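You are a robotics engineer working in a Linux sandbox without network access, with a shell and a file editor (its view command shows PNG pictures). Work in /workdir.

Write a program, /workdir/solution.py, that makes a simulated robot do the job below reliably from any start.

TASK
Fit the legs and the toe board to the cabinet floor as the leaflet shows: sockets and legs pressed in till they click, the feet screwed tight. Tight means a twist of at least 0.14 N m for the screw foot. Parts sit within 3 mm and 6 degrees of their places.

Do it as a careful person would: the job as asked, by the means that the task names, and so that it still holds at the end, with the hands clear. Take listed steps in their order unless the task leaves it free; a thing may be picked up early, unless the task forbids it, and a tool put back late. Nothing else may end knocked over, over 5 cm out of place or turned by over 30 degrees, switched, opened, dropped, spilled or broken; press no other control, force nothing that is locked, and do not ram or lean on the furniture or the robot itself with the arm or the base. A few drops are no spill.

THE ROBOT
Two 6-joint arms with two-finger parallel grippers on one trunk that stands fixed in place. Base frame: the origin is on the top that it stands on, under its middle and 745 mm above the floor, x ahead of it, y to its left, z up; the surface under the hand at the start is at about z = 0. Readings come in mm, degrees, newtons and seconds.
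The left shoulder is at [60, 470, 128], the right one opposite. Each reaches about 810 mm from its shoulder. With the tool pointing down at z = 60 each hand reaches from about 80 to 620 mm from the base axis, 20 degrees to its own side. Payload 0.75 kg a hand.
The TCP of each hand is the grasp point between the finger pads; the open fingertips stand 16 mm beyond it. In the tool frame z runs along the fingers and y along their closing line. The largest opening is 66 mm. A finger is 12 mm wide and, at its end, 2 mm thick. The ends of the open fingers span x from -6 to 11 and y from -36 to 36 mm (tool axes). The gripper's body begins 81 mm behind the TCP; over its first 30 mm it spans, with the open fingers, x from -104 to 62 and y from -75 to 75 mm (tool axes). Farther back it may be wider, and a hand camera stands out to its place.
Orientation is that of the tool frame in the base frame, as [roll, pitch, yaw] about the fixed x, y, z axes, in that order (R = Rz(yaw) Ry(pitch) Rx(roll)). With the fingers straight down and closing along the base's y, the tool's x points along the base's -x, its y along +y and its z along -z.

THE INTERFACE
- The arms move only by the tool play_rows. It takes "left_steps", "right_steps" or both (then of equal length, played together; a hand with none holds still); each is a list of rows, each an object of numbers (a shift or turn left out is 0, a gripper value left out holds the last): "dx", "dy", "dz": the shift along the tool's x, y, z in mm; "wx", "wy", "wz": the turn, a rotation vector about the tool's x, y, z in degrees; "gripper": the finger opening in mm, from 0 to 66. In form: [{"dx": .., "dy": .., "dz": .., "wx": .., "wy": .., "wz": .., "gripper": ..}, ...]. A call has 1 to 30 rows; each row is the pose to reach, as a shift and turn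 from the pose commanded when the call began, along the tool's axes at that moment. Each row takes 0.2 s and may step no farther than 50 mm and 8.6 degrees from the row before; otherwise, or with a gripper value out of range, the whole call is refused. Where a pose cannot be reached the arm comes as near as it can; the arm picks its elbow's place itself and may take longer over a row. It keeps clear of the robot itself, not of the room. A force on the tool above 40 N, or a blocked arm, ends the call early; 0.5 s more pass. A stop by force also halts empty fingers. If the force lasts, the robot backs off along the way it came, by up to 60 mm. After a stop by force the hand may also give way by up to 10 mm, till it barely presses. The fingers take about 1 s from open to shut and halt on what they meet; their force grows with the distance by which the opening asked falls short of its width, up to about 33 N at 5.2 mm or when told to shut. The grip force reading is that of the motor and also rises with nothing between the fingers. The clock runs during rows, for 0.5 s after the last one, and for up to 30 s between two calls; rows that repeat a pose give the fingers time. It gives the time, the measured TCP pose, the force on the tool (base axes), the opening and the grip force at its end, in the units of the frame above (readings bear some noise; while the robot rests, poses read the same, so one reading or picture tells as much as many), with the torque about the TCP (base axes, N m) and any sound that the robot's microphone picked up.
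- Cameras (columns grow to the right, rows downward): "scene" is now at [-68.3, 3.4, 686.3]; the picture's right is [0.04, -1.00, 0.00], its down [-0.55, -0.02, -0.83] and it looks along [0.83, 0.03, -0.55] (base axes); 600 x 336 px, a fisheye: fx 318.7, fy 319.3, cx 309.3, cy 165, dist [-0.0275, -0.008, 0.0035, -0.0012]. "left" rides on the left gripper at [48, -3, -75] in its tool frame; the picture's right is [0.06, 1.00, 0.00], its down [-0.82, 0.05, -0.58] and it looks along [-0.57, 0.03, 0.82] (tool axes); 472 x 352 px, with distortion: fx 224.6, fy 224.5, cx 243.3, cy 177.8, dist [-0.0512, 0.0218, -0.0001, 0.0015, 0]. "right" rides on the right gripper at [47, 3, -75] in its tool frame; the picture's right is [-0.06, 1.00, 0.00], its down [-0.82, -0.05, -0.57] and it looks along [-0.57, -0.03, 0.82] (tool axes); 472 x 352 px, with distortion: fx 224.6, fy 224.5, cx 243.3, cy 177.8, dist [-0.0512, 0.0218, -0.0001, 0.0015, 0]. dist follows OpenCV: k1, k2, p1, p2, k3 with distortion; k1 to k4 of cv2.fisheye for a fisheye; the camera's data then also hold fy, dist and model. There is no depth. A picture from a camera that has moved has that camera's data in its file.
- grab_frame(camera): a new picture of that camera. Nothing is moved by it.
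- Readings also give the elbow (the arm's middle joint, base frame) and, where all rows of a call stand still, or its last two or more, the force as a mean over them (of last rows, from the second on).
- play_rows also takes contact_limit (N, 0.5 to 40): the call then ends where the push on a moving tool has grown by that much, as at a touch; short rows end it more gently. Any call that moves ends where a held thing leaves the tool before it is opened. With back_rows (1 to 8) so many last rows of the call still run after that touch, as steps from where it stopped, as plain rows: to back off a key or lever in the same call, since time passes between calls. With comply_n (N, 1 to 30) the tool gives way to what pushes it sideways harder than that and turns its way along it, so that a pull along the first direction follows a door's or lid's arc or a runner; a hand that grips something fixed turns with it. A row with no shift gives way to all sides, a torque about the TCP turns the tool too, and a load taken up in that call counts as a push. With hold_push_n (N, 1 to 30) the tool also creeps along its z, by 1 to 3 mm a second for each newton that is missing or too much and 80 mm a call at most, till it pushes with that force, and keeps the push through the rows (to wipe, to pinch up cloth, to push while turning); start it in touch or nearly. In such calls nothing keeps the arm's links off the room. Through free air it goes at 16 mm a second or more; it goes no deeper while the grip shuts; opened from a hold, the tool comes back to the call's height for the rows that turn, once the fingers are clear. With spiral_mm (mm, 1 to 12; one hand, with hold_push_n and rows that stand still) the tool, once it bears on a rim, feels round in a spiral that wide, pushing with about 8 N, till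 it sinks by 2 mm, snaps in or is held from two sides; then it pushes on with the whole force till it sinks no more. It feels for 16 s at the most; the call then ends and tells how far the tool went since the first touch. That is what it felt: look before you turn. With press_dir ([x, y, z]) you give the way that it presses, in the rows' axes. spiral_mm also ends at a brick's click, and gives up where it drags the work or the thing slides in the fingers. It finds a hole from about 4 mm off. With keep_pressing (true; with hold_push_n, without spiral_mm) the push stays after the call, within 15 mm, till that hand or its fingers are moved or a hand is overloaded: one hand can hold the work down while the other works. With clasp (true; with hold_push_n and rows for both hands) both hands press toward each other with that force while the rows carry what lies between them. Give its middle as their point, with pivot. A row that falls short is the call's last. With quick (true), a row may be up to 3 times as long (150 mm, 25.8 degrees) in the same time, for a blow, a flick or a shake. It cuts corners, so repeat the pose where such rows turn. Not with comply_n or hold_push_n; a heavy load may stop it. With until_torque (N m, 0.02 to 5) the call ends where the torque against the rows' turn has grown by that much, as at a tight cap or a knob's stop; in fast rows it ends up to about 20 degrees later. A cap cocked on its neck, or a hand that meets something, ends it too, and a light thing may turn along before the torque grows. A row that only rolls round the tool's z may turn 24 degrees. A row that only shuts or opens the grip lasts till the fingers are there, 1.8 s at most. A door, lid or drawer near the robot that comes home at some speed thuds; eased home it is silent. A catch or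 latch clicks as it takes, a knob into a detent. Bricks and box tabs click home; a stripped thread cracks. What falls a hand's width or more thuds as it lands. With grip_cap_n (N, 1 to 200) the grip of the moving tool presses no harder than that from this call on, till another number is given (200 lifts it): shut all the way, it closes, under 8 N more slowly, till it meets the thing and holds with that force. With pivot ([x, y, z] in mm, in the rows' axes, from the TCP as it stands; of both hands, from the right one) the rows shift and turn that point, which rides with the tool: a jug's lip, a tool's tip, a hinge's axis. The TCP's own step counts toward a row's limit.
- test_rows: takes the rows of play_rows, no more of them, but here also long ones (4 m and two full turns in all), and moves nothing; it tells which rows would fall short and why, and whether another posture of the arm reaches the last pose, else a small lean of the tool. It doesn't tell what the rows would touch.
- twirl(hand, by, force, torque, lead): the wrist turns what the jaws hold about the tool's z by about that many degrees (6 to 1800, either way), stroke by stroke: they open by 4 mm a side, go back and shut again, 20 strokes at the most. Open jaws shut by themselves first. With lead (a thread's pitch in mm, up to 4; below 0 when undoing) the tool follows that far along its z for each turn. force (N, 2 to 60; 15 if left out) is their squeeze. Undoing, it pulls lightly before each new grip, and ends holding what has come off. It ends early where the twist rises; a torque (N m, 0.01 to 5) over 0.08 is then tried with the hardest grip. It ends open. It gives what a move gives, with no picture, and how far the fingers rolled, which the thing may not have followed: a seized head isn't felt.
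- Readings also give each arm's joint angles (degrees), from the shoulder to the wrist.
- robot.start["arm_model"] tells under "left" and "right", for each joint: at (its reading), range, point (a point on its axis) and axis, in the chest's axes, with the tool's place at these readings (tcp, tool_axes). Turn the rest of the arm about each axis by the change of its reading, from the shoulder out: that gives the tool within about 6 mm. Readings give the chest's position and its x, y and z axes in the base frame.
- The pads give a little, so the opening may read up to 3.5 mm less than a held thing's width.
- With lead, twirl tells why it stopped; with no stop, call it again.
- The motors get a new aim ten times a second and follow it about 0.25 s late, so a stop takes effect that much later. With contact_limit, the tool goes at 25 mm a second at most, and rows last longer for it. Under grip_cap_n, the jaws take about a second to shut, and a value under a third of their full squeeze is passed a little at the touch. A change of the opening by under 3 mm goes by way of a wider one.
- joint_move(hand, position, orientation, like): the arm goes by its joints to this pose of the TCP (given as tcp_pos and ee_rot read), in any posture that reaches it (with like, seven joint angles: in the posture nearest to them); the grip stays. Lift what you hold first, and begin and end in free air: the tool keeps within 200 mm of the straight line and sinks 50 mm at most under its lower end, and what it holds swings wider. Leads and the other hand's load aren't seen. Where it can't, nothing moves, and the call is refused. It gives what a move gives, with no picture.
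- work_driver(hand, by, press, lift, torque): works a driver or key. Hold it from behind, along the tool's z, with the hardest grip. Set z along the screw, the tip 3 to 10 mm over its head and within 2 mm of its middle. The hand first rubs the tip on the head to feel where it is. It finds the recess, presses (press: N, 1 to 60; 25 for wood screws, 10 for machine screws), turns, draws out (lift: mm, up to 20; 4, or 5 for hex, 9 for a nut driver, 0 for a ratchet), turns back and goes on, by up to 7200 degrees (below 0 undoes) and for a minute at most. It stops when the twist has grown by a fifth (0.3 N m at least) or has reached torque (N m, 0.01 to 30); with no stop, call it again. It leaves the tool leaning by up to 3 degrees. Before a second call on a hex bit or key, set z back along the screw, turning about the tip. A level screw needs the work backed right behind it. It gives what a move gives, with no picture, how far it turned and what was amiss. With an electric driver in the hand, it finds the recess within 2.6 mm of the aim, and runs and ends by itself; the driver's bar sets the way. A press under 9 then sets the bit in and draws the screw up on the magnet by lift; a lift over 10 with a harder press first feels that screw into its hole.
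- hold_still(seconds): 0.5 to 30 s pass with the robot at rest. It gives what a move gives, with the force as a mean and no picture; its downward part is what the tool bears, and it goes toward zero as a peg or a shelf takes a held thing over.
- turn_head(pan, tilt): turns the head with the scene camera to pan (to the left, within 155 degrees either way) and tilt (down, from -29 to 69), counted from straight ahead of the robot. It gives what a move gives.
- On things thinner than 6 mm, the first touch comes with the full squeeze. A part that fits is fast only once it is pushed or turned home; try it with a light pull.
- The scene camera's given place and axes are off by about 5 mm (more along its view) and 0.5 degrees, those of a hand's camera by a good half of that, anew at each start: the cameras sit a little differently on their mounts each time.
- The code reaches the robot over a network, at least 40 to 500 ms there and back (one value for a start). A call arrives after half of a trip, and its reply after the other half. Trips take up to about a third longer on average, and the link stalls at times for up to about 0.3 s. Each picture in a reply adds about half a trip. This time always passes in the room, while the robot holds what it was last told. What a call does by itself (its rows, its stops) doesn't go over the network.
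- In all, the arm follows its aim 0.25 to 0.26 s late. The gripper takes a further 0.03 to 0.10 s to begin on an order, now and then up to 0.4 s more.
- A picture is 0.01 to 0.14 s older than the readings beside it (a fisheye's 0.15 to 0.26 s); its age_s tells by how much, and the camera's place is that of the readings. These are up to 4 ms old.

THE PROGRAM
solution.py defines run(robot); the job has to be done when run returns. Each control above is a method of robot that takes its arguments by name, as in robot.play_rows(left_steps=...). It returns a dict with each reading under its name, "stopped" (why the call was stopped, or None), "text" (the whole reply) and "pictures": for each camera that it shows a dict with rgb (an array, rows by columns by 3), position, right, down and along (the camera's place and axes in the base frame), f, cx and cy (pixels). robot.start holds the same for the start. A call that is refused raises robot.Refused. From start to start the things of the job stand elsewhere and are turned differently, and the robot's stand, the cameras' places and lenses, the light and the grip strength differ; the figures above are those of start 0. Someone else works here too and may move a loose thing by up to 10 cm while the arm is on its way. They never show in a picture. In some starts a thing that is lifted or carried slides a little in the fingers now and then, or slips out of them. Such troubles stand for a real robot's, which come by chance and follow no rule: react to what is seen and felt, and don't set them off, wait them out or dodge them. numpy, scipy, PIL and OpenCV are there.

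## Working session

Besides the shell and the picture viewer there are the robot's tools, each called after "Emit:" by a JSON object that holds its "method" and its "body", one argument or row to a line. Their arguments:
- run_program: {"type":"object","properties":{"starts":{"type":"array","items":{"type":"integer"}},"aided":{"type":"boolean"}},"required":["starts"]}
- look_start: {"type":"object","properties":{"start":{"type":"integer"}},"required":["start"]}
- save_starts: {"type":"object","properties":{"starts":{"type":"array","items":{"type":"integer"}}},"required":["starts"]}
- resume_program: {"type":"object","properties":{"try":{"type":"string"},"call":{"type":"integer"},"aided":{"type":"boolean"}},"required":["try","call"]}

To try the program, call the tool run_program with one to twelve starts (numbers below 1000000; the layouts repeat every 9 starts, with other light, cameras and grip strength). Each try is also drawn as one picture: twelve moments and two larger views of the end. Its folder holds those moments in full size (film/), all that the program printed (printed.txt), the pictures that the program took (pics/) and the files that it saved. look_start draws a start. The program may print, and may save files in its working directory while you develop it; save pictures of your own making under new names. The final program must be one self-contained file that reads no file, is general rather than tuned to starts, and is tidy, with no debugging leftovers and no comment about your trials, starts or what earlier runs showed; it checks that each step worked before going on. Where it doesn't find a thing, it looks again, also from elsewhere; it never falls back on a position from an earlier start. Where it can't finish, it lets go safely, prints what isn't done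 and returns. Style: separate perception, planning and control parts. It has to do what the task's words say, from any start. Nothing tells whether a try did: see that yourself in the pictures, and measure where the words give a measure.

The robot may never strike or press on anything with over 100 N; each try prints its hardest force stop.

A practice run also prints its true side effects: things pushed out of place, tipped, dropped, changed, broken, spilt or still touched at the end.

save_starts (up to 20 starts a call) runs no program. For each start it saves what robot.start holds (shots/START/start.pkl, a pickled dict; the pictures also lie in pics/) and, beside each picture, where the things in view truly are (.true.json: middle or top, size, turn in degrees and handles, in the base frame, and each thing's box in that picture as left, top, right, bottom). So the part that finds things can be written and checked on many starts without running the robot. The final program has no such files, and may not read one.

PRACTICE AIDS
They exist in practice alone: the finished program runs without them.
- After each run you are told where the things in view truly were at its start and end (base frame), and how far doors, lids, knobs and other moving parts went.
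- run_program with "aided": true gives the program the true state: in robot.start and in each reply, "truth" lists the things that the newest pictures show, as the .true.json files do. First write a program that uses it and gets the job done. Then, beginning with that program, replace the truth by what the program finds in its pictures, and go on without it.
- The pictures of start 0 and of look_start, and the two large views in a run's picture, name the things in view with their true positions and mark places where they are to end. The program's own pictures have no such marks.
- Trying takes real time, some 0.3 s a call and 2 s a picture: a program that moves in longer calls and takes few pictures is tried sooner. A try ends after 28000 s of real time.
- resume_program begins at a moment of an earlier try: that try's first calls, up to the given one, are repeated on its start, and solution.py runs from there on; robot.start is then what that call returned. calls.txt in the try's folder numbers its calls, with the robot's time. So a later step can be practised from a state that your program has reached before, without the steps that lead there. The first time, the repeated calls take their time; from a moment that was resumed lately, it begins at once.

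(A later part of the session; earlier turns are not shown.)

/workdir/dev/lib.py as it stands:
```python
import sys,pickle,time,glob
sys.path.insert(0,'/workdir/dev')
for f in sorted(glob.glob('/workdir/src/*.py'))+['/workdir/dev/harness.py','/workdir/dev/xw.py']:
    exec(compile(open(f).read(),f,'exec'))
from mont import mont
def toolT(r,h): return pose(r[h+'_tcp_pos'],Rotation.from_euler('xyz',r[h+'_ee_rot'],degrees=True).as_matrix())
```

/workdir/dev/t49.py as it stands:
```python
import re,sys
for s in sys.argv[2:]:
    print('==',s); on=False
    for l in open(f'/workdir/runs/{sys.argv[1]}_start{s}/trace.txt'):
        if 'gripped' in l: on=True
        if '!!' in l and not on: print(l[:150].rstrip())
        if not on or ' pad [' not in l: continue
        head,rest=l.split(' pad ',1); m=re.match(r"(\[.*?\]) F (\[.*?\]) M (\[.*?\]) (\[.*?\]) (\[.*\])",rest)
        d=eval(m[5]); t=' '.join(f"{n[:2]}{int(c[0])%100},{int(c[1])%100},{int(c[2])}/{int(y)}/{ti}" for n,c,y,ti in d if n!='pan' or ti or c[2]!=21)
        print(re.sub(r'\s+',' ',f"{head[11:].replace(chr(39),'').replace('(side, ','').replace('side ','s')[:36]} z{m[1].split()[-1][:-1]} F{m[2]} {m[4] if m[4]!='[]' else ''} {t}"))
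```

```bash
cd /workdir; python3 dev/t49.py 018 461 471 477 487 497 507 | grep -v "4) 4 \|4) 7 \|0) 4 \|0) 7 \|pull 3\|pull 5"; grep -c pop runs/018_*/trace.txt
```

```text
== 461
gripped right [42. 44.15] z112.5 F[1.3 1.3 6.1] le74,66,68/-82/0 fo74,66,102/-111/0 so74,66,37/-28/0
s(-1, 0), 4) 10 z112.4 F[4. 0.5 2.7] le74,66,68/-82/0 fo74,66,102/-111/0 so74,66,38/-28/0
s(-1, 0), 4) 13 z112.3 F[6.3 2.4 1.5] le74,65,68/-81/0 fo74,65,102/-111/0 so74,66,38/-28/0
s(-1, 0), 4) 16 z112.4 F[9.1 4.7 3.8] le74,65,68/-81/0 fo74,65,102/-111/0 so74,66,38/-28/0
s(-1, 0), 4) 20 z112.4 F[12. 5.5 4.6] le74,65,68/-81/0 fo74,65,102/-111/0 so74,66,38/-28/0
s(-1, 0), 4) 24 z112.5 F[13.6 6.4 5.9] le74,65,68/-81/1 fo74,65,102/-111/1 so74,65,38/-28/1
relaxed z112.7 F[ 0.1 2. -2.1] le74,65,68/-81/1 fo74,65,102/-111/1 so74,65,38/-28/1
pull 7 z113.3 F[-1.3 -1.2 -9. ] le75,65,69/-82/0 fo74,66,103/-111/0 so75,65,39/-28/0 pa20,70,22/90/0
pull 9 z114.8 F[ -3.7 -4.3 -10.6] le75,66,71/-82/0 fo75,66,104/-111/0 so75,66,40/-28/0 pa20,71,22/90/1
pull 12 z F[ -2.2 -1.3 -10.3] le76,66,72/-82/0 fo76,66,106/-111/0 so76,66,41/-28/1 pa21,71,23/90/1
pull 16 z117.2 F[ -1.6 -1.2 -13.2] le76,66,73/-82/1 fo76,67,107/-111/1 so76,66,43/-29/1 pa21,71,24/90/1
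relaxed z117.6 F[ 1.4 2.1 -3.7] le76,66,73/-82/1 fo76,67,107/-111/1 so76,66,43/-29/1 pa20,71,24/90/1
end z147.8 F[ 0.6 0.4 -5. ] le75,66,69/-82/1 fo75,66,102/-111/1 so74,65,38/-29/1
== 471
gripped left [ 0. -36.89] z111.7 F[ 4.9 -4.7 8.4] so74,75,38/7/0 le74,75,68/-44/0 fo75,75,102/-115/0
s(0, -1), 4) 10 z111.9 F[-5.2 7.7 -2.2] so75,75,38/7/0 le75,75,68/-44/1 fo75,75,102/-114/1
s(0, -1), 4) 13 z111.8 F[ 4.5 -0.1 4.6] so75,74,38/7/1 le75,74,68/-44/1 fo75,75,102/-114/1
s(0, -1), 4) 16 z111.9 F[5.9 1.6 4.9] so75,74,38/7/1 le75,74,68/-44/1 fo76,74,102/-114/1
s(0, -1), 4) 20 z F[0.5 7.8 2.7] so75,74,38/7/1 le75,74,69/-44/1 fo76,74,102/-114/1
s(0, -1), 4) 24 z112.1 F[-2.6 10.9 0.9] so75,74,38/7/2 le76,74,69/-44/2 fo77,73,102/-114/2
relaxed z112.1 F[ 0.4 0.1 -0.9] so75,74,38/7/2 le76,74,69/-44/2 fo77,73,103/-114/2
twist 2 0.13 z112.4 F[ 15.5 -10.3 0.7] so74,74,38/-32/1 le74,74,69/-83/1 fo74,73,103/-154/1
twist 12 0.20 z113.1 F[12.5 -8.9 9.9] so74,74,38/-67/0 le75,75,68/-118/0 fo75,75,102/167/1
twist 22 0.22 z112.6 F[ 4.6 -3.7 14. ] so74,74,37/-105/0 le74,74,68/-156/0 fo74,74,102/129/0
twist 32 0.38 z F[12.7 -9.8 26.2] so74,74,37/-144/1 le74,75,68/165/1 fo74,75,102/91/1
relaxed z112.3 F[ 3.4 -3.4 0.8] so74,74,38/-144/1 le74,75,68/165/1 fo74,75,102/90/1
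end z148.2 F[-0.8 -0.4 -4.6] so74,74,38/-145/0 le74,74,68/164/0 fo74,75,102/89/0
== 477
gripped right [36. 47.01] z112.1 F[-1.8 -0.6 3.7] le74,64,68/-72/0 fo74,64,102/-102/0 so74,64,38/-9/0
pull 7 z112.7 F[-0.1 0.3 -6.9] le74,64,69/-72/0 fo74,64,103/-102/0 so74,64,38/-9/0
pull 9 z113.3 F[ -2.7 -2.2 -10. ] le75,64,70/-72/0 fo75,64,103/-102/0 so75,64,39/-9/0 pa20,69,22/90/0
pull 12 z114.8 F[ 0. 1.3 -9.5] le75,65,71/-72/0 fo75,65,105/-102/0 so75,64,40/-9/0 pa20,69,23/90/1
pull 16 z119.2 F[ -0.2 0. -12.6] le76,66,75/-72/1 fo77,67,109/-102/1 so76,66,45/-9/1 pa21,70,25/90/1
relaxed z119.6 F[ 0. 1. -3.2] le76,67,75/-72/1 fo76,67,109/-102/1 so76,66,45/-9/1 pa21,71,25/90/2
s(0, -1), 20) 10 z111.9 F[ 6. 9.8 17. ] le74,64,68/-73/1 fo74,64,102/-103/1 so75,65,38/-10/1
s(0, -1), 20) 13 z111.8 F[ 3.9 8.2 18.6] le74,64,68/-73/1 fo74,64,102/-103/1 so74,65,38/-10/1
s(0, -1), 20) 16 z111.8 F[ 8.2 13.1 19.9] le74,64,68/-73/1 fo74,63,102/-103/1 so74,64,38/-10/1
s(0, -1), 20) 20 z110.6 F[ 1.7 6.9 18.3] ['pop'] le74,63,68/-74/2 fo73,61,101/-104/2 so74,64,38/-10/1
relaxed z111.7 F[-0.7 -0.6 -0.3] ['pop'] le74,63,69/-74/2 fo73,62,102/-104/3 so74,64,38/-10/0
press only 8 z110.7 F[-3.9 -4.7 9.6] le75,64,68/-73/1 fo75,63,102/-104/1 so74,64,38/-10/0
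press only 26 z109.7 F[ 2.2 3.5 29.2] le74,64,68/-74/1 fo74,64,101/-104/1 so74,65,37/-10/0
lift 2 z F[-0.9 -0.2 -4.7] le75,65,70/-74/1 fo74,64,104/-104/1 so74,65,37/-10/0
pressed 26 z109.3 F[ 0.2 -0.6 26.4] le74,64,68/-74/1 fo74,64,101/-105/1 so74,65,37/-10/0
lift 4 z112.9 F[-2.1 -0.7 -5.4] le75,65,72/-75/0 fo75,65,105/-105/1 so74,65,37/-10/0
pressed 26 z108.6 F[ 0. -1.2 25.7] le74,64,68/-75/1 fo74,64,101/-105/1 so74,65,37/-10/0
lift 7 z114.4 F[-0.1 0.3 -5.9] le75,65,74/-75/1 fo75,65,107/-106/1 so74,65,37/-10/0
pressed 26 z107.6 F[-0.7 -1.5 25.2] le74,64,68/-76/1 fo74,63,101/-106/1 so74,65,37/-10/0
lift 11 z F[ 1.6 1.3 -6.7] le75,65,76/-76/1 fo75,65,110/-106/1 so74,65,37/-10/0
pressed 26 z107.6 F[ 5.1 4.9 28. ] le74,64,68/-76/1 fo74,64,101/-106/1 so74,65,37/-10/0
lift 16 z120.2 F[ 0.7 1.3 -6. ] le74,65,81/-76/0 fo75,64,114/-106/0 so74,65,37/-10/0
pressed 26 z107.2 F[ 5. 5.1 28.1] le74,64,68/-76/0 fo74,64,101/-106/0 so74,65,37/-10/0
after reclick z107.8 F[ 4.6 4.3 -0.6] le74,64,68/-76/0 fo74,64,102/-106/0 so74,65,37/-10/0
end z148.2 F[ 1.1 0.9 -4.9] le74,64,68/-76/0 fo74,64,102/-106/0 so74,65,37/-10/0
== 487
gripped left [ 0. -34.01] z112.2 F[-2.4 1.5 2.4] le74,74,68/-68/0 fo74,74,102/-104/0 so74,74,38/-7/0
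twist 2 0.17 z112.2 F[ 9. -6.1 -0.1] le74,74,68/-107/0 fo74,75,102/-143/0 so74,74,38/-46/0
twist 12 0.19 z112.5 F[ 8.1 -6.3 6.8] le74,74,68/-146/0 fo74,74,102/178/0 so74,74,38/-85/0
twist 22 0.30 z112.6 F[12. -8.7 16.5] le74,75,68/175/0 fo74,75,102/139/0 so74,74,38/-124/0
relaxed z111.7 F[-1.2 1.7 -9.9] le74,74,68/175/0 fo74,74,102/139/0 so74,74,38/-124/0
s(-1, 0), 20) 10 z111.2 F[-0.2 3.7 4.7] le73,75,68/175/1 fo73,75,102/139/1 so74,75,38/-124/1
s(-1, 0), 20) 13 z111.2 F[ 5.7 -0.2 7.8] le73,75,68/175/1 fo73,75,102/139/1 so74,75,38/-124/1
s(-1, 0), 20) 16 z111.6 F[7.2 0.8 6.6] le73,75,69/175/2 fo72,76,102/140/2 so74,75,38/-124/2
s(-1, 0), 20) 20 z111.4 F[ 8. 0.4 10.3] le73,76,69/175/2 fo72,76,103/140/2 so74,75,38/-124/2
s(-1, 0), 20) 24 z111.2 F[10.9 -1.8 14.2] ['pop'] le71,76,69/176/5 fo69,77,102/141/5 so74,75,38/-124/2
relaxed z115.3 F[-4.8 3.7 -6.1] ['pop'] le72,76,73/176/5 fo70,77,106/141/5 so74,75,38/-124/2
press only 8 z112.4 F[-7.1 5.5 2.5] le74,75,69/175/2 fo73,75,103/140/2 so74,74,38/-124/1
press only 26 z110.1 F[-0.1 0.6 20.8] le74,74,68/176/1 fo74,75,101/140/1 so74,74,37/-123/0
lift 2 z114.8 F[ 1.1 -0.9 -6.4] le75,74,72/176/0 fo74,74,106/140/1 so74,74,38/-123/0
pressed 26 z F[-1.5 0.9 19.9] le74,74,68/176/0 fo74,74,101/141/0 so74,74,37/-123/0
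lift 4 z117.6 F[-0.4 0.2 -6.6] le75,74,75/176/0 fo75,74,109/141/0 so74,74,37/-123/0
pressed 26 z109.8 F[-2. 1.2 19.6] le74,74,68/176/1 fo74,74,101/141/1 so74,74,37/-123/0
lift 7 z119.5 F[ 2.3 -1.6 -5.5] le75,74,77/176/1 fo75,73,111/141/1 so74,74,37/-123/0
pressed 26 z F[-0.8 -0.1 21. ] le74,74,68/177/1 fo74,74,101/141/1 so74,74,37/-123/0
lift 11 z123.9 F[ 1.2 -1.7 -6.7] le75,74,81/177/0 fo75,74,115/141/0 so74,74,38/-123/0
pressed 26 z109.9 F[ 0.8 -0.2 20.6] le74,75,68/177/1 fo74,74,101/141/1 so74,74,37/-123/0
lift 16 z129.6 F[ 2.7 -1.9 -5.2] le75,74,87/177/0 fo75,74,121/142/0 so74,74,38/-123/0
pressed 26 z109.8 F[-2.4 1.9 18.5] le74,74,68/177/1 fo74,74,101/142/1 so74,74,37/-123/0
after reclick z111.3 F[ 0.9 -0.2 -5.9] le75,74,69/177/0 fo75,74,102/142/0 so74,74,37/-123/0
end z155.7 F[-10.6 8.2 -4.1] le74,74,69/178/0 fo74,74,103/142/0 so74,74,37/-123/0
== 497
gripped right [42. 43.66] z112.6 F[-1.1 -0.9 3.4] le74,65,68/-68/0 fo74,65,102/-111/0 so74,65,37/-15/0
s(0, -1), 4) 10 z112.7 F[3. 4.9 2.8] le74,65,68/-68/0 fo74,65,102/-111/0 so74,65,38/-15/0
s(0, -1), 4) 13 z112.7 F[3.2 6.1 3. ] le74,65,68/-68/0 fo74,65,102/-111/0 so74,65,38/-15/0
s(0, -1), 4) 16 z112.7 F[ 4.8 10.8 2.7] le74,65,68/-68/0 fo74,65,102/-111/0 so74,65,38/-15/0
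s(0, -1), 4) 20 z112.6 F[3.3 8.8 3. ] le74,64,68/-68/1 fo74,64,102/-111/1 so74,65,38/-15/1
s(0, -1), 4) 24 z112.7 F[ 4.3 11. 5.1] le74,64,68/-68/1 fo74,63,102/-111/1 so74,64,38/-15/1
relaxed z112.5 F[-3.7 -4.3 -5.1] le74,64,68/-68/1 fo74,63,102/-111/1 so74,64,38/-15/1
s(-1, 0), 20) 10 z112.3 F[ 3.5 1.3 17.8] le74,64,68/-68/0 fo74,64,102/-111/0 so74,64,37/-14/0
s(-1, 0), 20) 13 z112.1 F[ 4.1 -0.4 16. ] le74,64,68/-68/1 fo74,64,102/-111/0 so74,64,37/-14/0
s(-1, 0), 20) 16 z112.1 F[ 9.9 2.6 18.4] le74,64,68/-68/1 fo74,64,102/-111/1 so74,64,37/-15/0
s(-1, 0), 20) 20 z112.1 F[ 9.3 3. 17.6] le74,64,68/-68/1 fo74,64,102/-111/1 so74,64,38/-14/1
s(-1, 0), 20) 24 z111.7 F[ 7.4 0.9 19.1] ['pop'] le73,64,68/-68/1 fo72,63,101/-111/1 so74,64,37/-14/0
relaxed z112.2 F[ 1.2 1.3 -1.5] ['pop'] le73,64,68/-68/1 fo73,63,102/-111/1 so74,64,38/-14/0
press only 8 z F[-6.4 -7.7 11.2] le74,65,68/-68/0 fo74,65,101/-111/0 so74,64,37/-14/0
press only 26 z111.9 F[ 1.9 1.9 29.5] le74,65,68/-68/0 fo74,65,101/-111/0 so74,64,37/-14/0
lift 2 z F[-1.2 -0.8 -2.7] le74,65,68/-68/0 fo74,65,102/-111/0 so74,64,37/-14/0
pressed 26 z111.6 F[ 2. 1. 28.8] le75,65,67/-68/0 fo75,65,101/-111/0 so74,64,37/-14/0
lift 4 z F[-2.9 -2.7 -4.4] le75,64,71/-68/1 fo75,65,105/-111/1 so74,64,37/-14/0
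pressed 26 z111.4 F[ 0.3 -0.1 27.4] le74,64,68/-68/0 fo74,64,101/-111/0 so74,64,37/-14/0
lift 7 z116.9 F[-1.3 -1.7 -4.4] le75,65,73/-68/1 fo75,65,107/-111/1 so74,64,37/-14/0
pressed 26 z111.2 F[ 1.9 1.9 29.5] le74,65,68/-68/0 fo75,65,101/-111/0 so74,64,37/-14/0
lift 11 z115.7 F[ 2.3 2.4 -7.7] le74,64,72/-68/1 fo75,65,106/-111/1 so74,64,37/-14/0
pressed 26 z111.4 F[ 3.9 3.8 29.5] le75,65,68/-68/1 fo75,65,101/-111/1 so74,64,37/-14/0
lift 16 z120.8 F[ 1.2 0.7 -6.7] le75,65,77/-68/1 fo75,65,111/-111/1 so74,64,37/-14/0
pressed 26 z111.2 F[-3.4 -4.7 26.7] le74,64,68/-68/0 fo74,64,101/-111/0 so74,64,37/-14/0
after reclick z111.4 F[-1.3 -0.7 -1.6] le74,64,68/-68/0 fo74,65,102/-111/0 so74,64,37/-14/0
end z146.9 F[ 1.6 0.8 -4.5] le74,64,68/-68/0 fo74,64,102/-111/0 so74,64,37/-14/0
== 507
gripped left [ 0. -36.9] z112.3 F[-3.1 1.8 3.6] so74,75,38/26/0 le74,75,68/-17/0 fo74,75,102/-103/0
s(0, -1), 20) 10 z F[ 0.2 3.5 16.5] so74,75,37/26/0 le74,75,68/-16/0 fo74,75,102/-103/0
s(0, -1), 20) 13 z111.9 F[-0.4 5.1 15.8] so74,75,37/26/0 le74,75,68/-16/0 fo75,74,102/-103/0
s(0, -1), 20) 16 z111.6 F[ 4.2 3.7 17. ] so74,75,38/26/1 le75,74,68/-16/1 fo75,74,102/-103/1
s(0, -1), 20) 20 z111.5 F[-4.8 11. 13.2] so74,75,38/26/1 le75,74,68/-16/1 fo75,74,102/-103/1
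s(0, -1), 20) 24 z111.3 F[-6.5 13.8 13.8] so74,74,38/26/1 le75,74,68/-16/1 fo75,73,102/-102/1
relaxed z111.6 F[-3. 2.5 -3.7] so74,74,38/26/1 le75,74,68/-16/1 fo75,73,102/-102/1
pull 7 z112.2 F[ 4.7 -3.8 -6.6] so74,75,38/26/1 le74,74,69/-16/1 fo73,74,103/-103/1
pull 9 z113.4 F[ -4.3 4.6 -11.7] so74,75,40/26/1 le74,74,70/-16/1 fo74,74,104/-103/1 pa20,70,22/90/0
pull 12 z114.6 F[ 4.4 -4.2 -8. ] so76,74,41/26/1 le75,74,72/-17/1 fo75,73,105/-103/1 pa20,70,23/90/1
pull 16 z115.8 F[ -0.7 0.3 -12.4] so76,74,42/26/1 le75,74,73/-17/1 fo75,73,106/-103/1 pa20,70,23/90/1
relaxed z115.4 F[ 4.6 -2.9 -1.8] so76,74,42/26/1 le75,74,72/-17/1 fo75,73,106/-103/1 pa20,70,23/90/1
end z144.3 F[-10.1 6.9 -4.7] so75,75,38/26/1 le74,74,69/-17/1 fo74,74,102/-103/1
runs/018_start405/trace.txt:0
runs/018_start415/trace.txt:0
runs/018_start425/trace.txt:0
runs/018_start435/trace.txt:0
runs/018_start441/trace.txt:0
runs/018_start451/trace.txt:0
runs/018_start461/trace.txt:0
runs/018_start471/trace.txt:0
runs/018_start477/trace.txt:2
runs/018_start487/trace.txt:2
runs/018_start497/trace.txt:2
runs/018_start507/trace.txt:0
```

```bash
cd /workdir; cat dev/t35.py | head -30; grep "look>" runs/017_start302/trace.txt | awk '$1>=440 && $1<=800' | cut -c1-200
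```

```text
exec(open('lib.py').read())
def state_view(run,n):
    log=pickle.load(open(f'/workdir/runs/{run}/log.pkl','rb'))
    r=[e for e in log if e[0]==n]; pic=[e for e in r if e[1]=='grab_frame'][0][3]; st=[e for e in r if e[1]=='state'][0][3]
    v=View(pic['pictures'][st['hand']]); v.T=st['cam']; mask_fingers(v,st['mount'],st['opening'])
    W=[Thing(k,{**SHAPES,**JIG,'panel':PANEL}[k],T) for k,T in st['W']]
    return v,W,st,pic
if __name__=='__main__' and len(sys.argv)>1:
  ims=[]
  for n in (197,198,213):
    v,W,st,pic=state_view('014_start0',n)
    clip=[t for t in W if t.kind=='clip' and t.p[2]>50][0]; T0=clip.T
    clip.doubt=spread(1,(1,1,8)); o=[]
    for a in range(-60,61,20):
        clip.T=T0; s=refit(v,W,clip,(math.radians(a),)); o.append((a,round(s,2),round(math.degrees(yaw_of(clip.T)))))
    print(n,o)
    clip.T=T0; refit(v,W,clip,np.radians(np.arange(0,360,20)))
    ims.append((str(n),draw(v,Fit(v,W,wanted=[clip]).solve())))
  mont(ims,3,0.7)
 451   884   look> r [ 0.3  0.1  0.1 -0.  -0.  -0. ] sup 0.68/399 foot [474.9 -35.  104.5] lean [-0.3  0.1] 0.80/111 est-true [-0.1 -0.   0.1] true [475.0, -35.0, 102.0] y-110.0 t0
 454   894    look> l [-0.1 -0.4  0.  -0.   0.  -0. ] sup 0.87/209 foot [558.9 358.   34.1] lean [-0. -0.] 0.83/114 est-true [-0.1  0.  -0.3] true [559.0, 358.0, 32.0] y90.0 t0
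 460   903    look> l [-0.1  0.8 -0.1 -0.   0.1  0.1] sup 0.78/369 foot [605.1 175.3 133.9] lean [-0.1  0.4] 0.73/67 est-true [ 1.1  0.3 -0.5] true [604.0, 175.0, 132.0] y50.0 t0 | leg [604.7 175.3  3
 471   920    look> l [ 0.1 -0.1 -0.1 -0.1  0.   0. ] sup 0.77/329 foot [605.4 174.8 113.2] lean [0.2 0.1] 0.80/89 est-true [ 0.4  0.8 -0.2] true [605.0, 174.0, 111.0] y50.0 t0
 473   925   look> l [-0.3 -1.3  0.2  0.1 -0.3  0.1] sup 0.78/471 foot [605.5 174.7 113.4] lean [0.2 0. ] 0.81/99 est-true [0.5 0.7 0. ] true [605.0, 174.0, 111.0] y50.0 t0
 552  1096   look> l [-0.3  0.2 -0.9  0.3 -0.1 -0. ] sup 0.54/637 foot [608.5 173.6 108.4] lean [-0.   0.2] 0.82/118 est-true [ 4.5 -2.4  1. ] true [604.0, 176.0, 105.0] y150.0 t0
 558  1109   look> l [ 0.4 -0.8  0.6 -0.2  0.   0. ] sup 0.78/479 foot [604.6 175.5 107. ] lean [-0.2 -0. ] 0.89/121 est-true [ 0.7 -0.5 -0.4] true [604.0, 176.0, 105.0] y150.0 t0
 621  1218   look> l [-0.5  0.3 -0.5  0.2 -0.  -0. ] sup 0.65/634 foot [608.  173.7 106.2] lean [0. 0.] 0.89/118 est-true [ 3.  -1.3  0.8] true [605.0, 175.0, 103.0] y-90.0 t0
 627  1231   look> l [ 0.4 -0.4  0.4 -0.2 -0.   0.1] sup 0.77/473 foot [605.3 174.5 105. ] lean [-0.2  0. ] 0.86/117 est-true [ 0.3 -0.5 -0.4] true [605.0, 175.0, 103.0] y-90.0 t0
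 673  1305   look> l [-0.5  0.2 -0.6  0.3 -0.  -0.1] sup 0.61/639 foot [608.5 173.4 106.7] lean [-0.2 -0.1] 0.86/118 est-true [ 4.5 -1.6  1.3] true [604.0, 175.0, 103.0] y-85.0 t0
 679  1319   look> l [ 0.5 -0.4  0.6 -0.2  0.   0.1] sup 0.76/469 foot [605.2 174.5 105. ] lean [-0.2 -0. ] 0.86/115 est-true [ 1.2 -0.5 -0.4] true [604.0, 175.0, 103.0] y-85.0 t0
 725  1394   look> l [-0.6  0.3 -0.4  0.2 -0.1 -0.1] sup 0.66/628 foot [607.7 173.4 105.3] lean [-0.1 -0.1] 0.88/113 est-true [ 3.7 -1.6  0.9] true [604.0, 175.0, 102.0] y-75.0 t0
 731  1407   look> l [ 0.6 -0.6  0.6 -0.2 -0.   0. ] sup 0.77/479 foot [605.2 174.4 104. ] lean [-0.2 -0.1] 0.87/120 est-true [ 1.2 -0.6 -0.4] true [604.0, 175.0, 102.0] y-75.0 t0
 770  1470   look> l [-0.4  0.1 -0.6  0.2 -0.  -0. ] sup 0.64/637 foot [607.1 173.6 106.6] lean [ 0.  -0.1] 0.87/118 est-true [ 3.1 -2.4  1.2] true [604.0, 176.0, 103.0] y-12.0 t0
 776  1483    look> l [ 0.1  0.8  1.   0.  -0.  -0.2] sup 0.83/227 foot [482.8 358.1  34.1] lean [0. 0.] 0.80/115 est-true [ 1.8  0.1 -0.3] true [481.0, 358.0, 32.0] y90.0 t0
 782  1494    look> l [-0.6  0.3  0.2 -0.  -0.1 -0.1] sup 0.76/480 foot [475.  175.6 133. ] lean [-0.2  0.1] 0.83/92 est-true [ 2.  -0.4  0.6] true [473.0, 176.0, 130.0] y50.0 t0 | leg [474.5 175.2  3
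 789  1503    look> l [ 0.1 -0.  -0.   0.  -0.  -0. ] sup 0.78/531 foot [475.5 174.7 114.1] lean [-0.1 -0. ] 0.81/108 est-true [ 1.5 -0.3  0.7] true [474.0, 175.0, 111.0] y50.0 t0
 791  1510   look> l [-0.3 -0.4  0.8 -0.   0.2 -0. ] sup 0.84/443 foot [474.8 174.7 114.2] lean [-0.6  0. ] 0.82/125 est-true [ 0.8 -0.3  0.8] true [474.0, 175.0, 111.0] y50.0 t0
```

```bash
cd /workdir; wc -l src/*; cat src/h_arm.py; cat src/j_job.py
```

```text
    95 src/a_geom.py
   188 src/b_shapes.py
   229 src/c_view.py
    96 src/d_kit.py
   242 src/e_search.py
   117 src/f_kin.py
   384 src/g_plan.py
   204 src/h_arm.py
   433 src/i_skills.py
   103 src/j_job.py
  2091 total


# ======================================================================================
# Control: one arm
# ======================================================================================

EMPTY = 4.0  # shut fingers that read less hold nothing


class Arm:
    """Moves an arm to true poses. aim holds the commanded joint angles, which lead the read ones (q) by sag and friction.

    load is the part in the fingers, hold its pose in the tool's frame, and spread their opening when last open.
    """

    SAG = np.radians([0.22, 0.2, 0.22, 0.9, 0.45, 5.0])  # per N m
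    PLAY = np.radians([0.085, 0.115, 0.1, 0.13, 0.18, 0.08])
    PLAY_UNDER_LOAD = np.radians([0, 0.1, 0.08, 0, 0, 0])  # per N m

    def __init__(self, robot, hand):
        self.robot, self.hand = robot, hand
        self.chain = Chain(robot.start, hand)
        self.signs = np.ones(6) if hand == "left" else np.array([-1, 1, 1, -1, 1, -1])
        self.load, self.hold, self.sounds = None, None, []
        self.take(robot.start)
        self.aim, self.in_step = self.q.copy(), False
        self.bias, self.heading = np.zeros((2, 6)), np.zeros(6, int)
        self.camera = View(robot.start["pictures"][hand])
        self.read_mount = self.mount = self.camera.T = inverse(self.read_pose) @ self.camera.T
        mask_fingers(self.camera, self.mount, OPEN)
        self.seen_at, self.spread = None, OPEN

    @property
    def T(self):
        return self.chain.tool(self.q)

    def take(self, reply):
        hand = self.hand
        self.opening, self.stopped = reply[hand + "_grip_width"], reply.get("stopped")
        self.force, self.moment = np.array(reply[hand + "_wrist_force"]), np.array(reply[hand + "_moment"])
        angles = Rotation.from_euler("xyz", reply[hand + "_ee_rot"], degrees=True)
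        self.read_pose = pose(reply[hand + "_tcp_pos"], angles.as_matrix())
        self.q = self.sharpened(self.signs * np.radians(reply[hand + "_joint angles"])[JOINTS], self.read_pose)
        if reply.get("heard"):
            self.sounds.append(str(reply["heard"]))
        if self.load is not None:
            self.load.T = self.T @ self.hold

    def twist(self):
        """The torque about the upright through the pads, in N m; the joints' friction is in it."""
        return (self.moment - np.cross(self.T[:3, :3] @ PAD, self.force) / 1000)[2]

    def heard(self, *words):
        return any(word in sound for word in words for sound in self.sounds)

    def sharpened(self, q, T):
        """The rounded joint readings q, brought into line with the read pose T."""
        now, J = self.chain.jacobian(q)
        J = J * LEVER[:, None]
        return q + np.linalg.solve(J.T @ J + 900 * np.eye(6), J.T @ (gap(T, now) * LEVER))

    def lag(self, q, heading):
        """Reading minus command for joints that come to rest at q; heading is 1 for those that rose, else 0."""
        load = self.chain.weight_torques(q)
        play = self.PLAY + self.PLAY_UNDER_LOAD * np.abs(load)
        return self.SAG * load + (1 - 2 * heading) * play + self.bias[heading, np.arange(6)]

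    def yielding(self, q, force):
        """How much the commands must lead the readings for the tool to push with a force."""
        return self.SAG * (self.chain.jacobian(q)[1][:3].T @ force) / 1000

    def paced(self, aims):
        """The commands, with more between them wherever a row would be too long."""
        rows, waiting = [self.aim], list(aims)[::-1]
        while waiting:
            step = gap(self.chain.links(waiting[-1])[0], self.chain.links(rows[-1])[0])
            if np.linalg.norm(step[:3]) > 46 or np.linalg.norm(step[3:]) > math.radians(8.3):
                waiting.append((rows[-1] + waiting[-1]) / 2)
            else:
                rows.append(waiting.pop())
        return rows[1:]

    def send(self, aims, grip=None):
        """Plays commanded joint angles as rows. A stop is a trouble, as is a load that is gone."""
        aims, self.spread = self.paced(aims), grip or self.spread
        for first in range(0, len(aims), 30):
            origin, rows = inverse(self.chain.links(self.aim)[0]), []
            for aim in aims[first:first + 30]:
                step = origin @ self.chain.links(aim)[0]
                values = np.r_[step[:3, 3], np.degrees(rot_log(step[:3, :3]))].round(4).tolist()
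                rows.append(dict(zip(("dx", "dy", "dz", "wx", "wy", "wz"), values)))
                if grip is not None:
                    rows[-1]["gripper"] = float(grip)
            try:
                self.take(self.robot.play_rows(**{self.hand + "_steps": rows}))
            except self.robot.Refused as refusal:
                self.in_step = False
                raise Trouble(f"the {self.hand} arm refused a move: {refusal}") from None
            self.aim = aims[first + len(rows) - 1].copy()
            if self.stopped:
                self.aim, self.in_step = self.q.copy(), False
                raise Trouble(f"the {self.hand} arm {self.stopped}")
            if self.load is not None and self.opening < EMPTY:
                raise Trouble(f"the {self.load.kind} has slipped out of the {self.hand} hand")

    def ease_to(self, aim, rows=3):
        self.send([*np.linspace(self.aim, aim, rows + 1)[1:], aim])

    def follow(self, path, grip=None, rest=1, force=None):
        """Takes the joints through the readings in path, pushing with a force. In free air it learns how they lag."""
        aims, expected = [self.aim], self.q
        for q in path:
            moving = np.abs(q - expected) > 3e-4
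            self.heading = np.where(moving, q > expected, self.heading).astype(int)
            aim = q - self.lag(q, self.heading)
            aims.append(np.where(moving, aim, aims[-1]) if force is None else aim + self.yielding(q, force))
            expected = np.where(moving, q, expected)
        far = np.abs(path[-1] - self.q) > 0.02
        self.send(aims[1:] + aims[-1:] * rest, grip)
        if force is None and rest and self.in_step:
            self.bias[self.heading, np.arange(6)] += 0.15 * far * np.clip(self.q - path[-1], -0.01, 0.01)

    def postures(self, poses):
        path = self.chain.solve(np.array(poses))
        if not np.isfinite(path).all():
            raise Trouble(f"the {self.hand} arm cannot reach {poses[-1][:3, 3].round()}")
        return path

    def line(self, start, goal, stride):
        twist = gap(goal, start)
        count = 1 + int(max(np.linalg.norm(twist[:3]), 230 * np.linalg.norm(twist[3:])) / stride)
        return list(self.postures([nudged(start, twist * (i + 1) / count) for i in range(count)]))

    def glide(self, goal, stride=10.0, rest=1):
        self.follow(self.line(self.T, goal, stride), rest=rest)

    def settle(self, goal, across, height, point=PAD, tries=4):
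        """Corrects the arm till a point of the tool is near enough to where it is at the goal."""
        for _ in range(tries):
            miss = apply(goal, point) - apply(self.T, point)
            if np.hypot(*miss[:2]) < across and abs(miss[2]) < height:
                break
            if miss[2] > height:
                above = shifted(goal, 7 * UP)
                self.follow(self.line(self.T, above, 6) + self.line(above, shifted(goal, 0.5 * UP), 3))
            else:
                miss[2] *= miss[2] < -height / 2
                J = self.chain.jacobian(self.q)[1]
                self.ease_to(self.aim + np.linalg.solve(J.T @ (J * LEVER[:, None] ** 2) + 400 * np.eye(6), J[:3].T @ miss), 1)

    def bear(self, goal, push, rows=3):
        """Commands the tool down to the goal, and beyond by as much as makes it push with so many newtons."""
        q, deeper = self.postures([goal, shifted(goal, -5 * UP)])
        self.heading = (deeper > q).astype(int)
        lag = self.lag(q, self.heading)
        lag[[0, 3, 5]] = (self.SAG * self.chain.weight_torques(q))[[0, 3, 5]]
        self.ease_to(q - lag + self.yielding(q, -push * UP), rows)

    def relax(self):
        """Takes all push off the tool."""
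        self.ease_to(self.q - self.SAG * self.chain.weight_torques(self.q))

    def shut(self):
        self.send([self.aim] * 2, 0)

    def open(self):
        self.load = None
        self.send([self.aim] * 2, self.spread)

    def resync(self):
        """In free air, commands the pose where the arm rests, so that the command is known again after a stop."""
        T, like = self.chain.links(self.q)[0], np.insert(np.degrees(self.q * self.signs), 2, 0.0)
        angles = Rotation.from_matrix(T[:3, :3]).as_euler("xyz", degrees=True)
        self.aim = self.q.copy()
        try:
            self.take(self.robot.joint_move(hand=self.hand, position=T[:3, 3].tolist(), orientation=angles.tolist(),
                                            like=like.tolist()))
            self.in_step = not self.stopped
        except self.robot.Refused:
            self.in_step = False

    def picture(self):
        """A picture of the hand camera, placed where the kinematics put it."""
        view = View(self.robot.grab_frame(camera=self.hand)["pictures"][self.hand])
        self.q = self.sharpened(self.q, view.T @ inverse(self.read_mount))
        view.T = self.T @ self.mount
        mask_fingers(view, self.mount, self.opening)
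        return view

    def set_mount(self, mount):
        """Takes a better mount of the camera, and keeps the camera where it was known to be."""
        tip = self.chain.ends()[1] @ self.mount @ inverse(mount)
        self.chain.errors[6:12], self.mount = gap(tip, np.eye(4)), mount

    def look(self, scene, free=(), draws=1000):
        """Fits a new picture to the landmarks and the free things. A good fit also corrects the kinematics."""
        view, T = self.picture(), self.T
        self.chain.drift(1e3 if self.seen_at is None else np.linalg.norm(gap(T, self.seen_at) * LEVER))
        self.seen_at = T
        wanted = scene.landmarks() + list(free)
        fit = Fit(view, scene.things(), self.chain.tool_cov(self.q), free, wanted, T[:3, 3]).solve(draws)
        if fit.support() > 0.4:
            self.chain.learn(self.q, view.T @ inverse(self.mount), fit.cov[:6, :6])
        return fit


# ======================================================================================
# The job, in the leaflet's order
# ======================================================================================

STEPS = ([("fit", kind, hole) for kind in ("socket", "leg", "clip") for hole in PLACES[kind]]
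         + [("tighten", "foot", hole) for hole in PLACES["foot"]] + [("fit", "board", 0)]
         + [("align", kind, hole) for kind in ("foot", "board") for hole in PLACES[kind]])
CORNERS = ("near left", "near right", "far left", "far right")
ATTEMPTS = 5
ALLOWED = (3.0, 6.0)  # mm and degrees that a part may be off its place
# How far off a part is left without a nudge: mm across the panel, along it and up, and degrees.
WANTED = {"clip": (2.2, 2.2, 2.2, 2.2), "foot": (1.6, 1.6, 2.2, 6.0), "board": (2.8, 1.4, 2.0, 6.0)}


class Job:
    def __init__(self, robot):
        self.worker = Worker(robot)
        self.scene, self.planner = self.worker.scene, self.worker.planner
        self.troubled = False

    def prepare(self):
        self.worker.survey()
        for hand in ("left", "right"):
            self.worker.calibrate(hand)
        if self.scene.missing():
            self.worker.take_stock()

    def fit(self, kind, hole):
        worker, scene = self.worker, self.scene
        seat = scene.seat(kind, hole)
        for _ in range(5):
            if (kind, hole) in scene.fitted:
                return
            entered = [part for part in scene.loose() if part.kind == kind and half_in(part, seat)]
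            if entered:
                worker.reseat(entered[0], seat, hole)
            else:
                for near in NEAR_HOLES if kind == "board" else ():
                    self.align("clip", near)
                move = self.planner.next_move(kind, seat)
                arm = worker.pick(move)
                if move.last:
                    worker.put_in(arm, move.target, hole)
                else:
                    worker.put_down(arm, move.target)
        raise Trouble(f"the {kind} does not get to its place")

    def tighten(self, kind, hole):
        self.fit(kind, hole)
        self.worker.screw(self.scene.fitted[kind, hole], self.scene.seat(kind, hole))

    def align(self, kind, hole):
        """Looks at a fitted part and shifts it till it sits well."""
        part, seat = self.scene.fitted[kind, hole], self.scene.seat(kind, hole)
        for tries_left in (3, 2, 1, 0):
            self.worker.regard(part)
            off = misplacement(part, seat)
            if (off < WANTED[kind]).all():
                return
            if tries_left:
                self.worker.reseat(part, seat, hole)
        if np.linalg.norm(off[:3]) > ALLOWED[0] or off[3] > ALLOWED[1]:
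            raise Trouble(f"the {kind} is {np.linalg.norm(off[:3]):.1f} mm and {off[3]:.1f} degrees off its place")

    def attempt(self, step, *arguments):
        """Does a step; after a trouble it frees the hands, takes stock and tries again. Tells whether it is done."""
        for _ in range(ATTEMPTS):
            try:
                if self.troubled:
                    self.worker.free_hands()
                    if arguments:
                        self.worker.take_stock()
                    self.troubled = False
                step(*arguments)
                return True
            except (Trouble, np.linalg.LinAlgError) as trouble:
                print(f"trouble: {trouble}")
                self.troubled = True
        return False

    def stand_clear(self):
        for arm in self.worker.arms.values():
            self.worker.park(arm)

    def run(self, steps=STEPS):
        undone = list(steps)
        if self.attempt(self.prepare):
            for verb, kind, hole in steps:
                if self.attempt(getattr(self, verb), kind, hole):
                    undone.remove((verb, kind, hole))
                elif (kind, hole) not in self.scene.fitted:
                    break
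        self.attempt(self.stand_clear)
        for verb, kind, hole in undone:
            print(f"not done: {verb} the {kind}" + (f" at the {CORNERS[hole]}" if kind != "board" else ""))
        if not undone:
            print("done: sockets, legs, clips, feet and toe board are fitted")


def run(robot):
    Job(robot).run()
```

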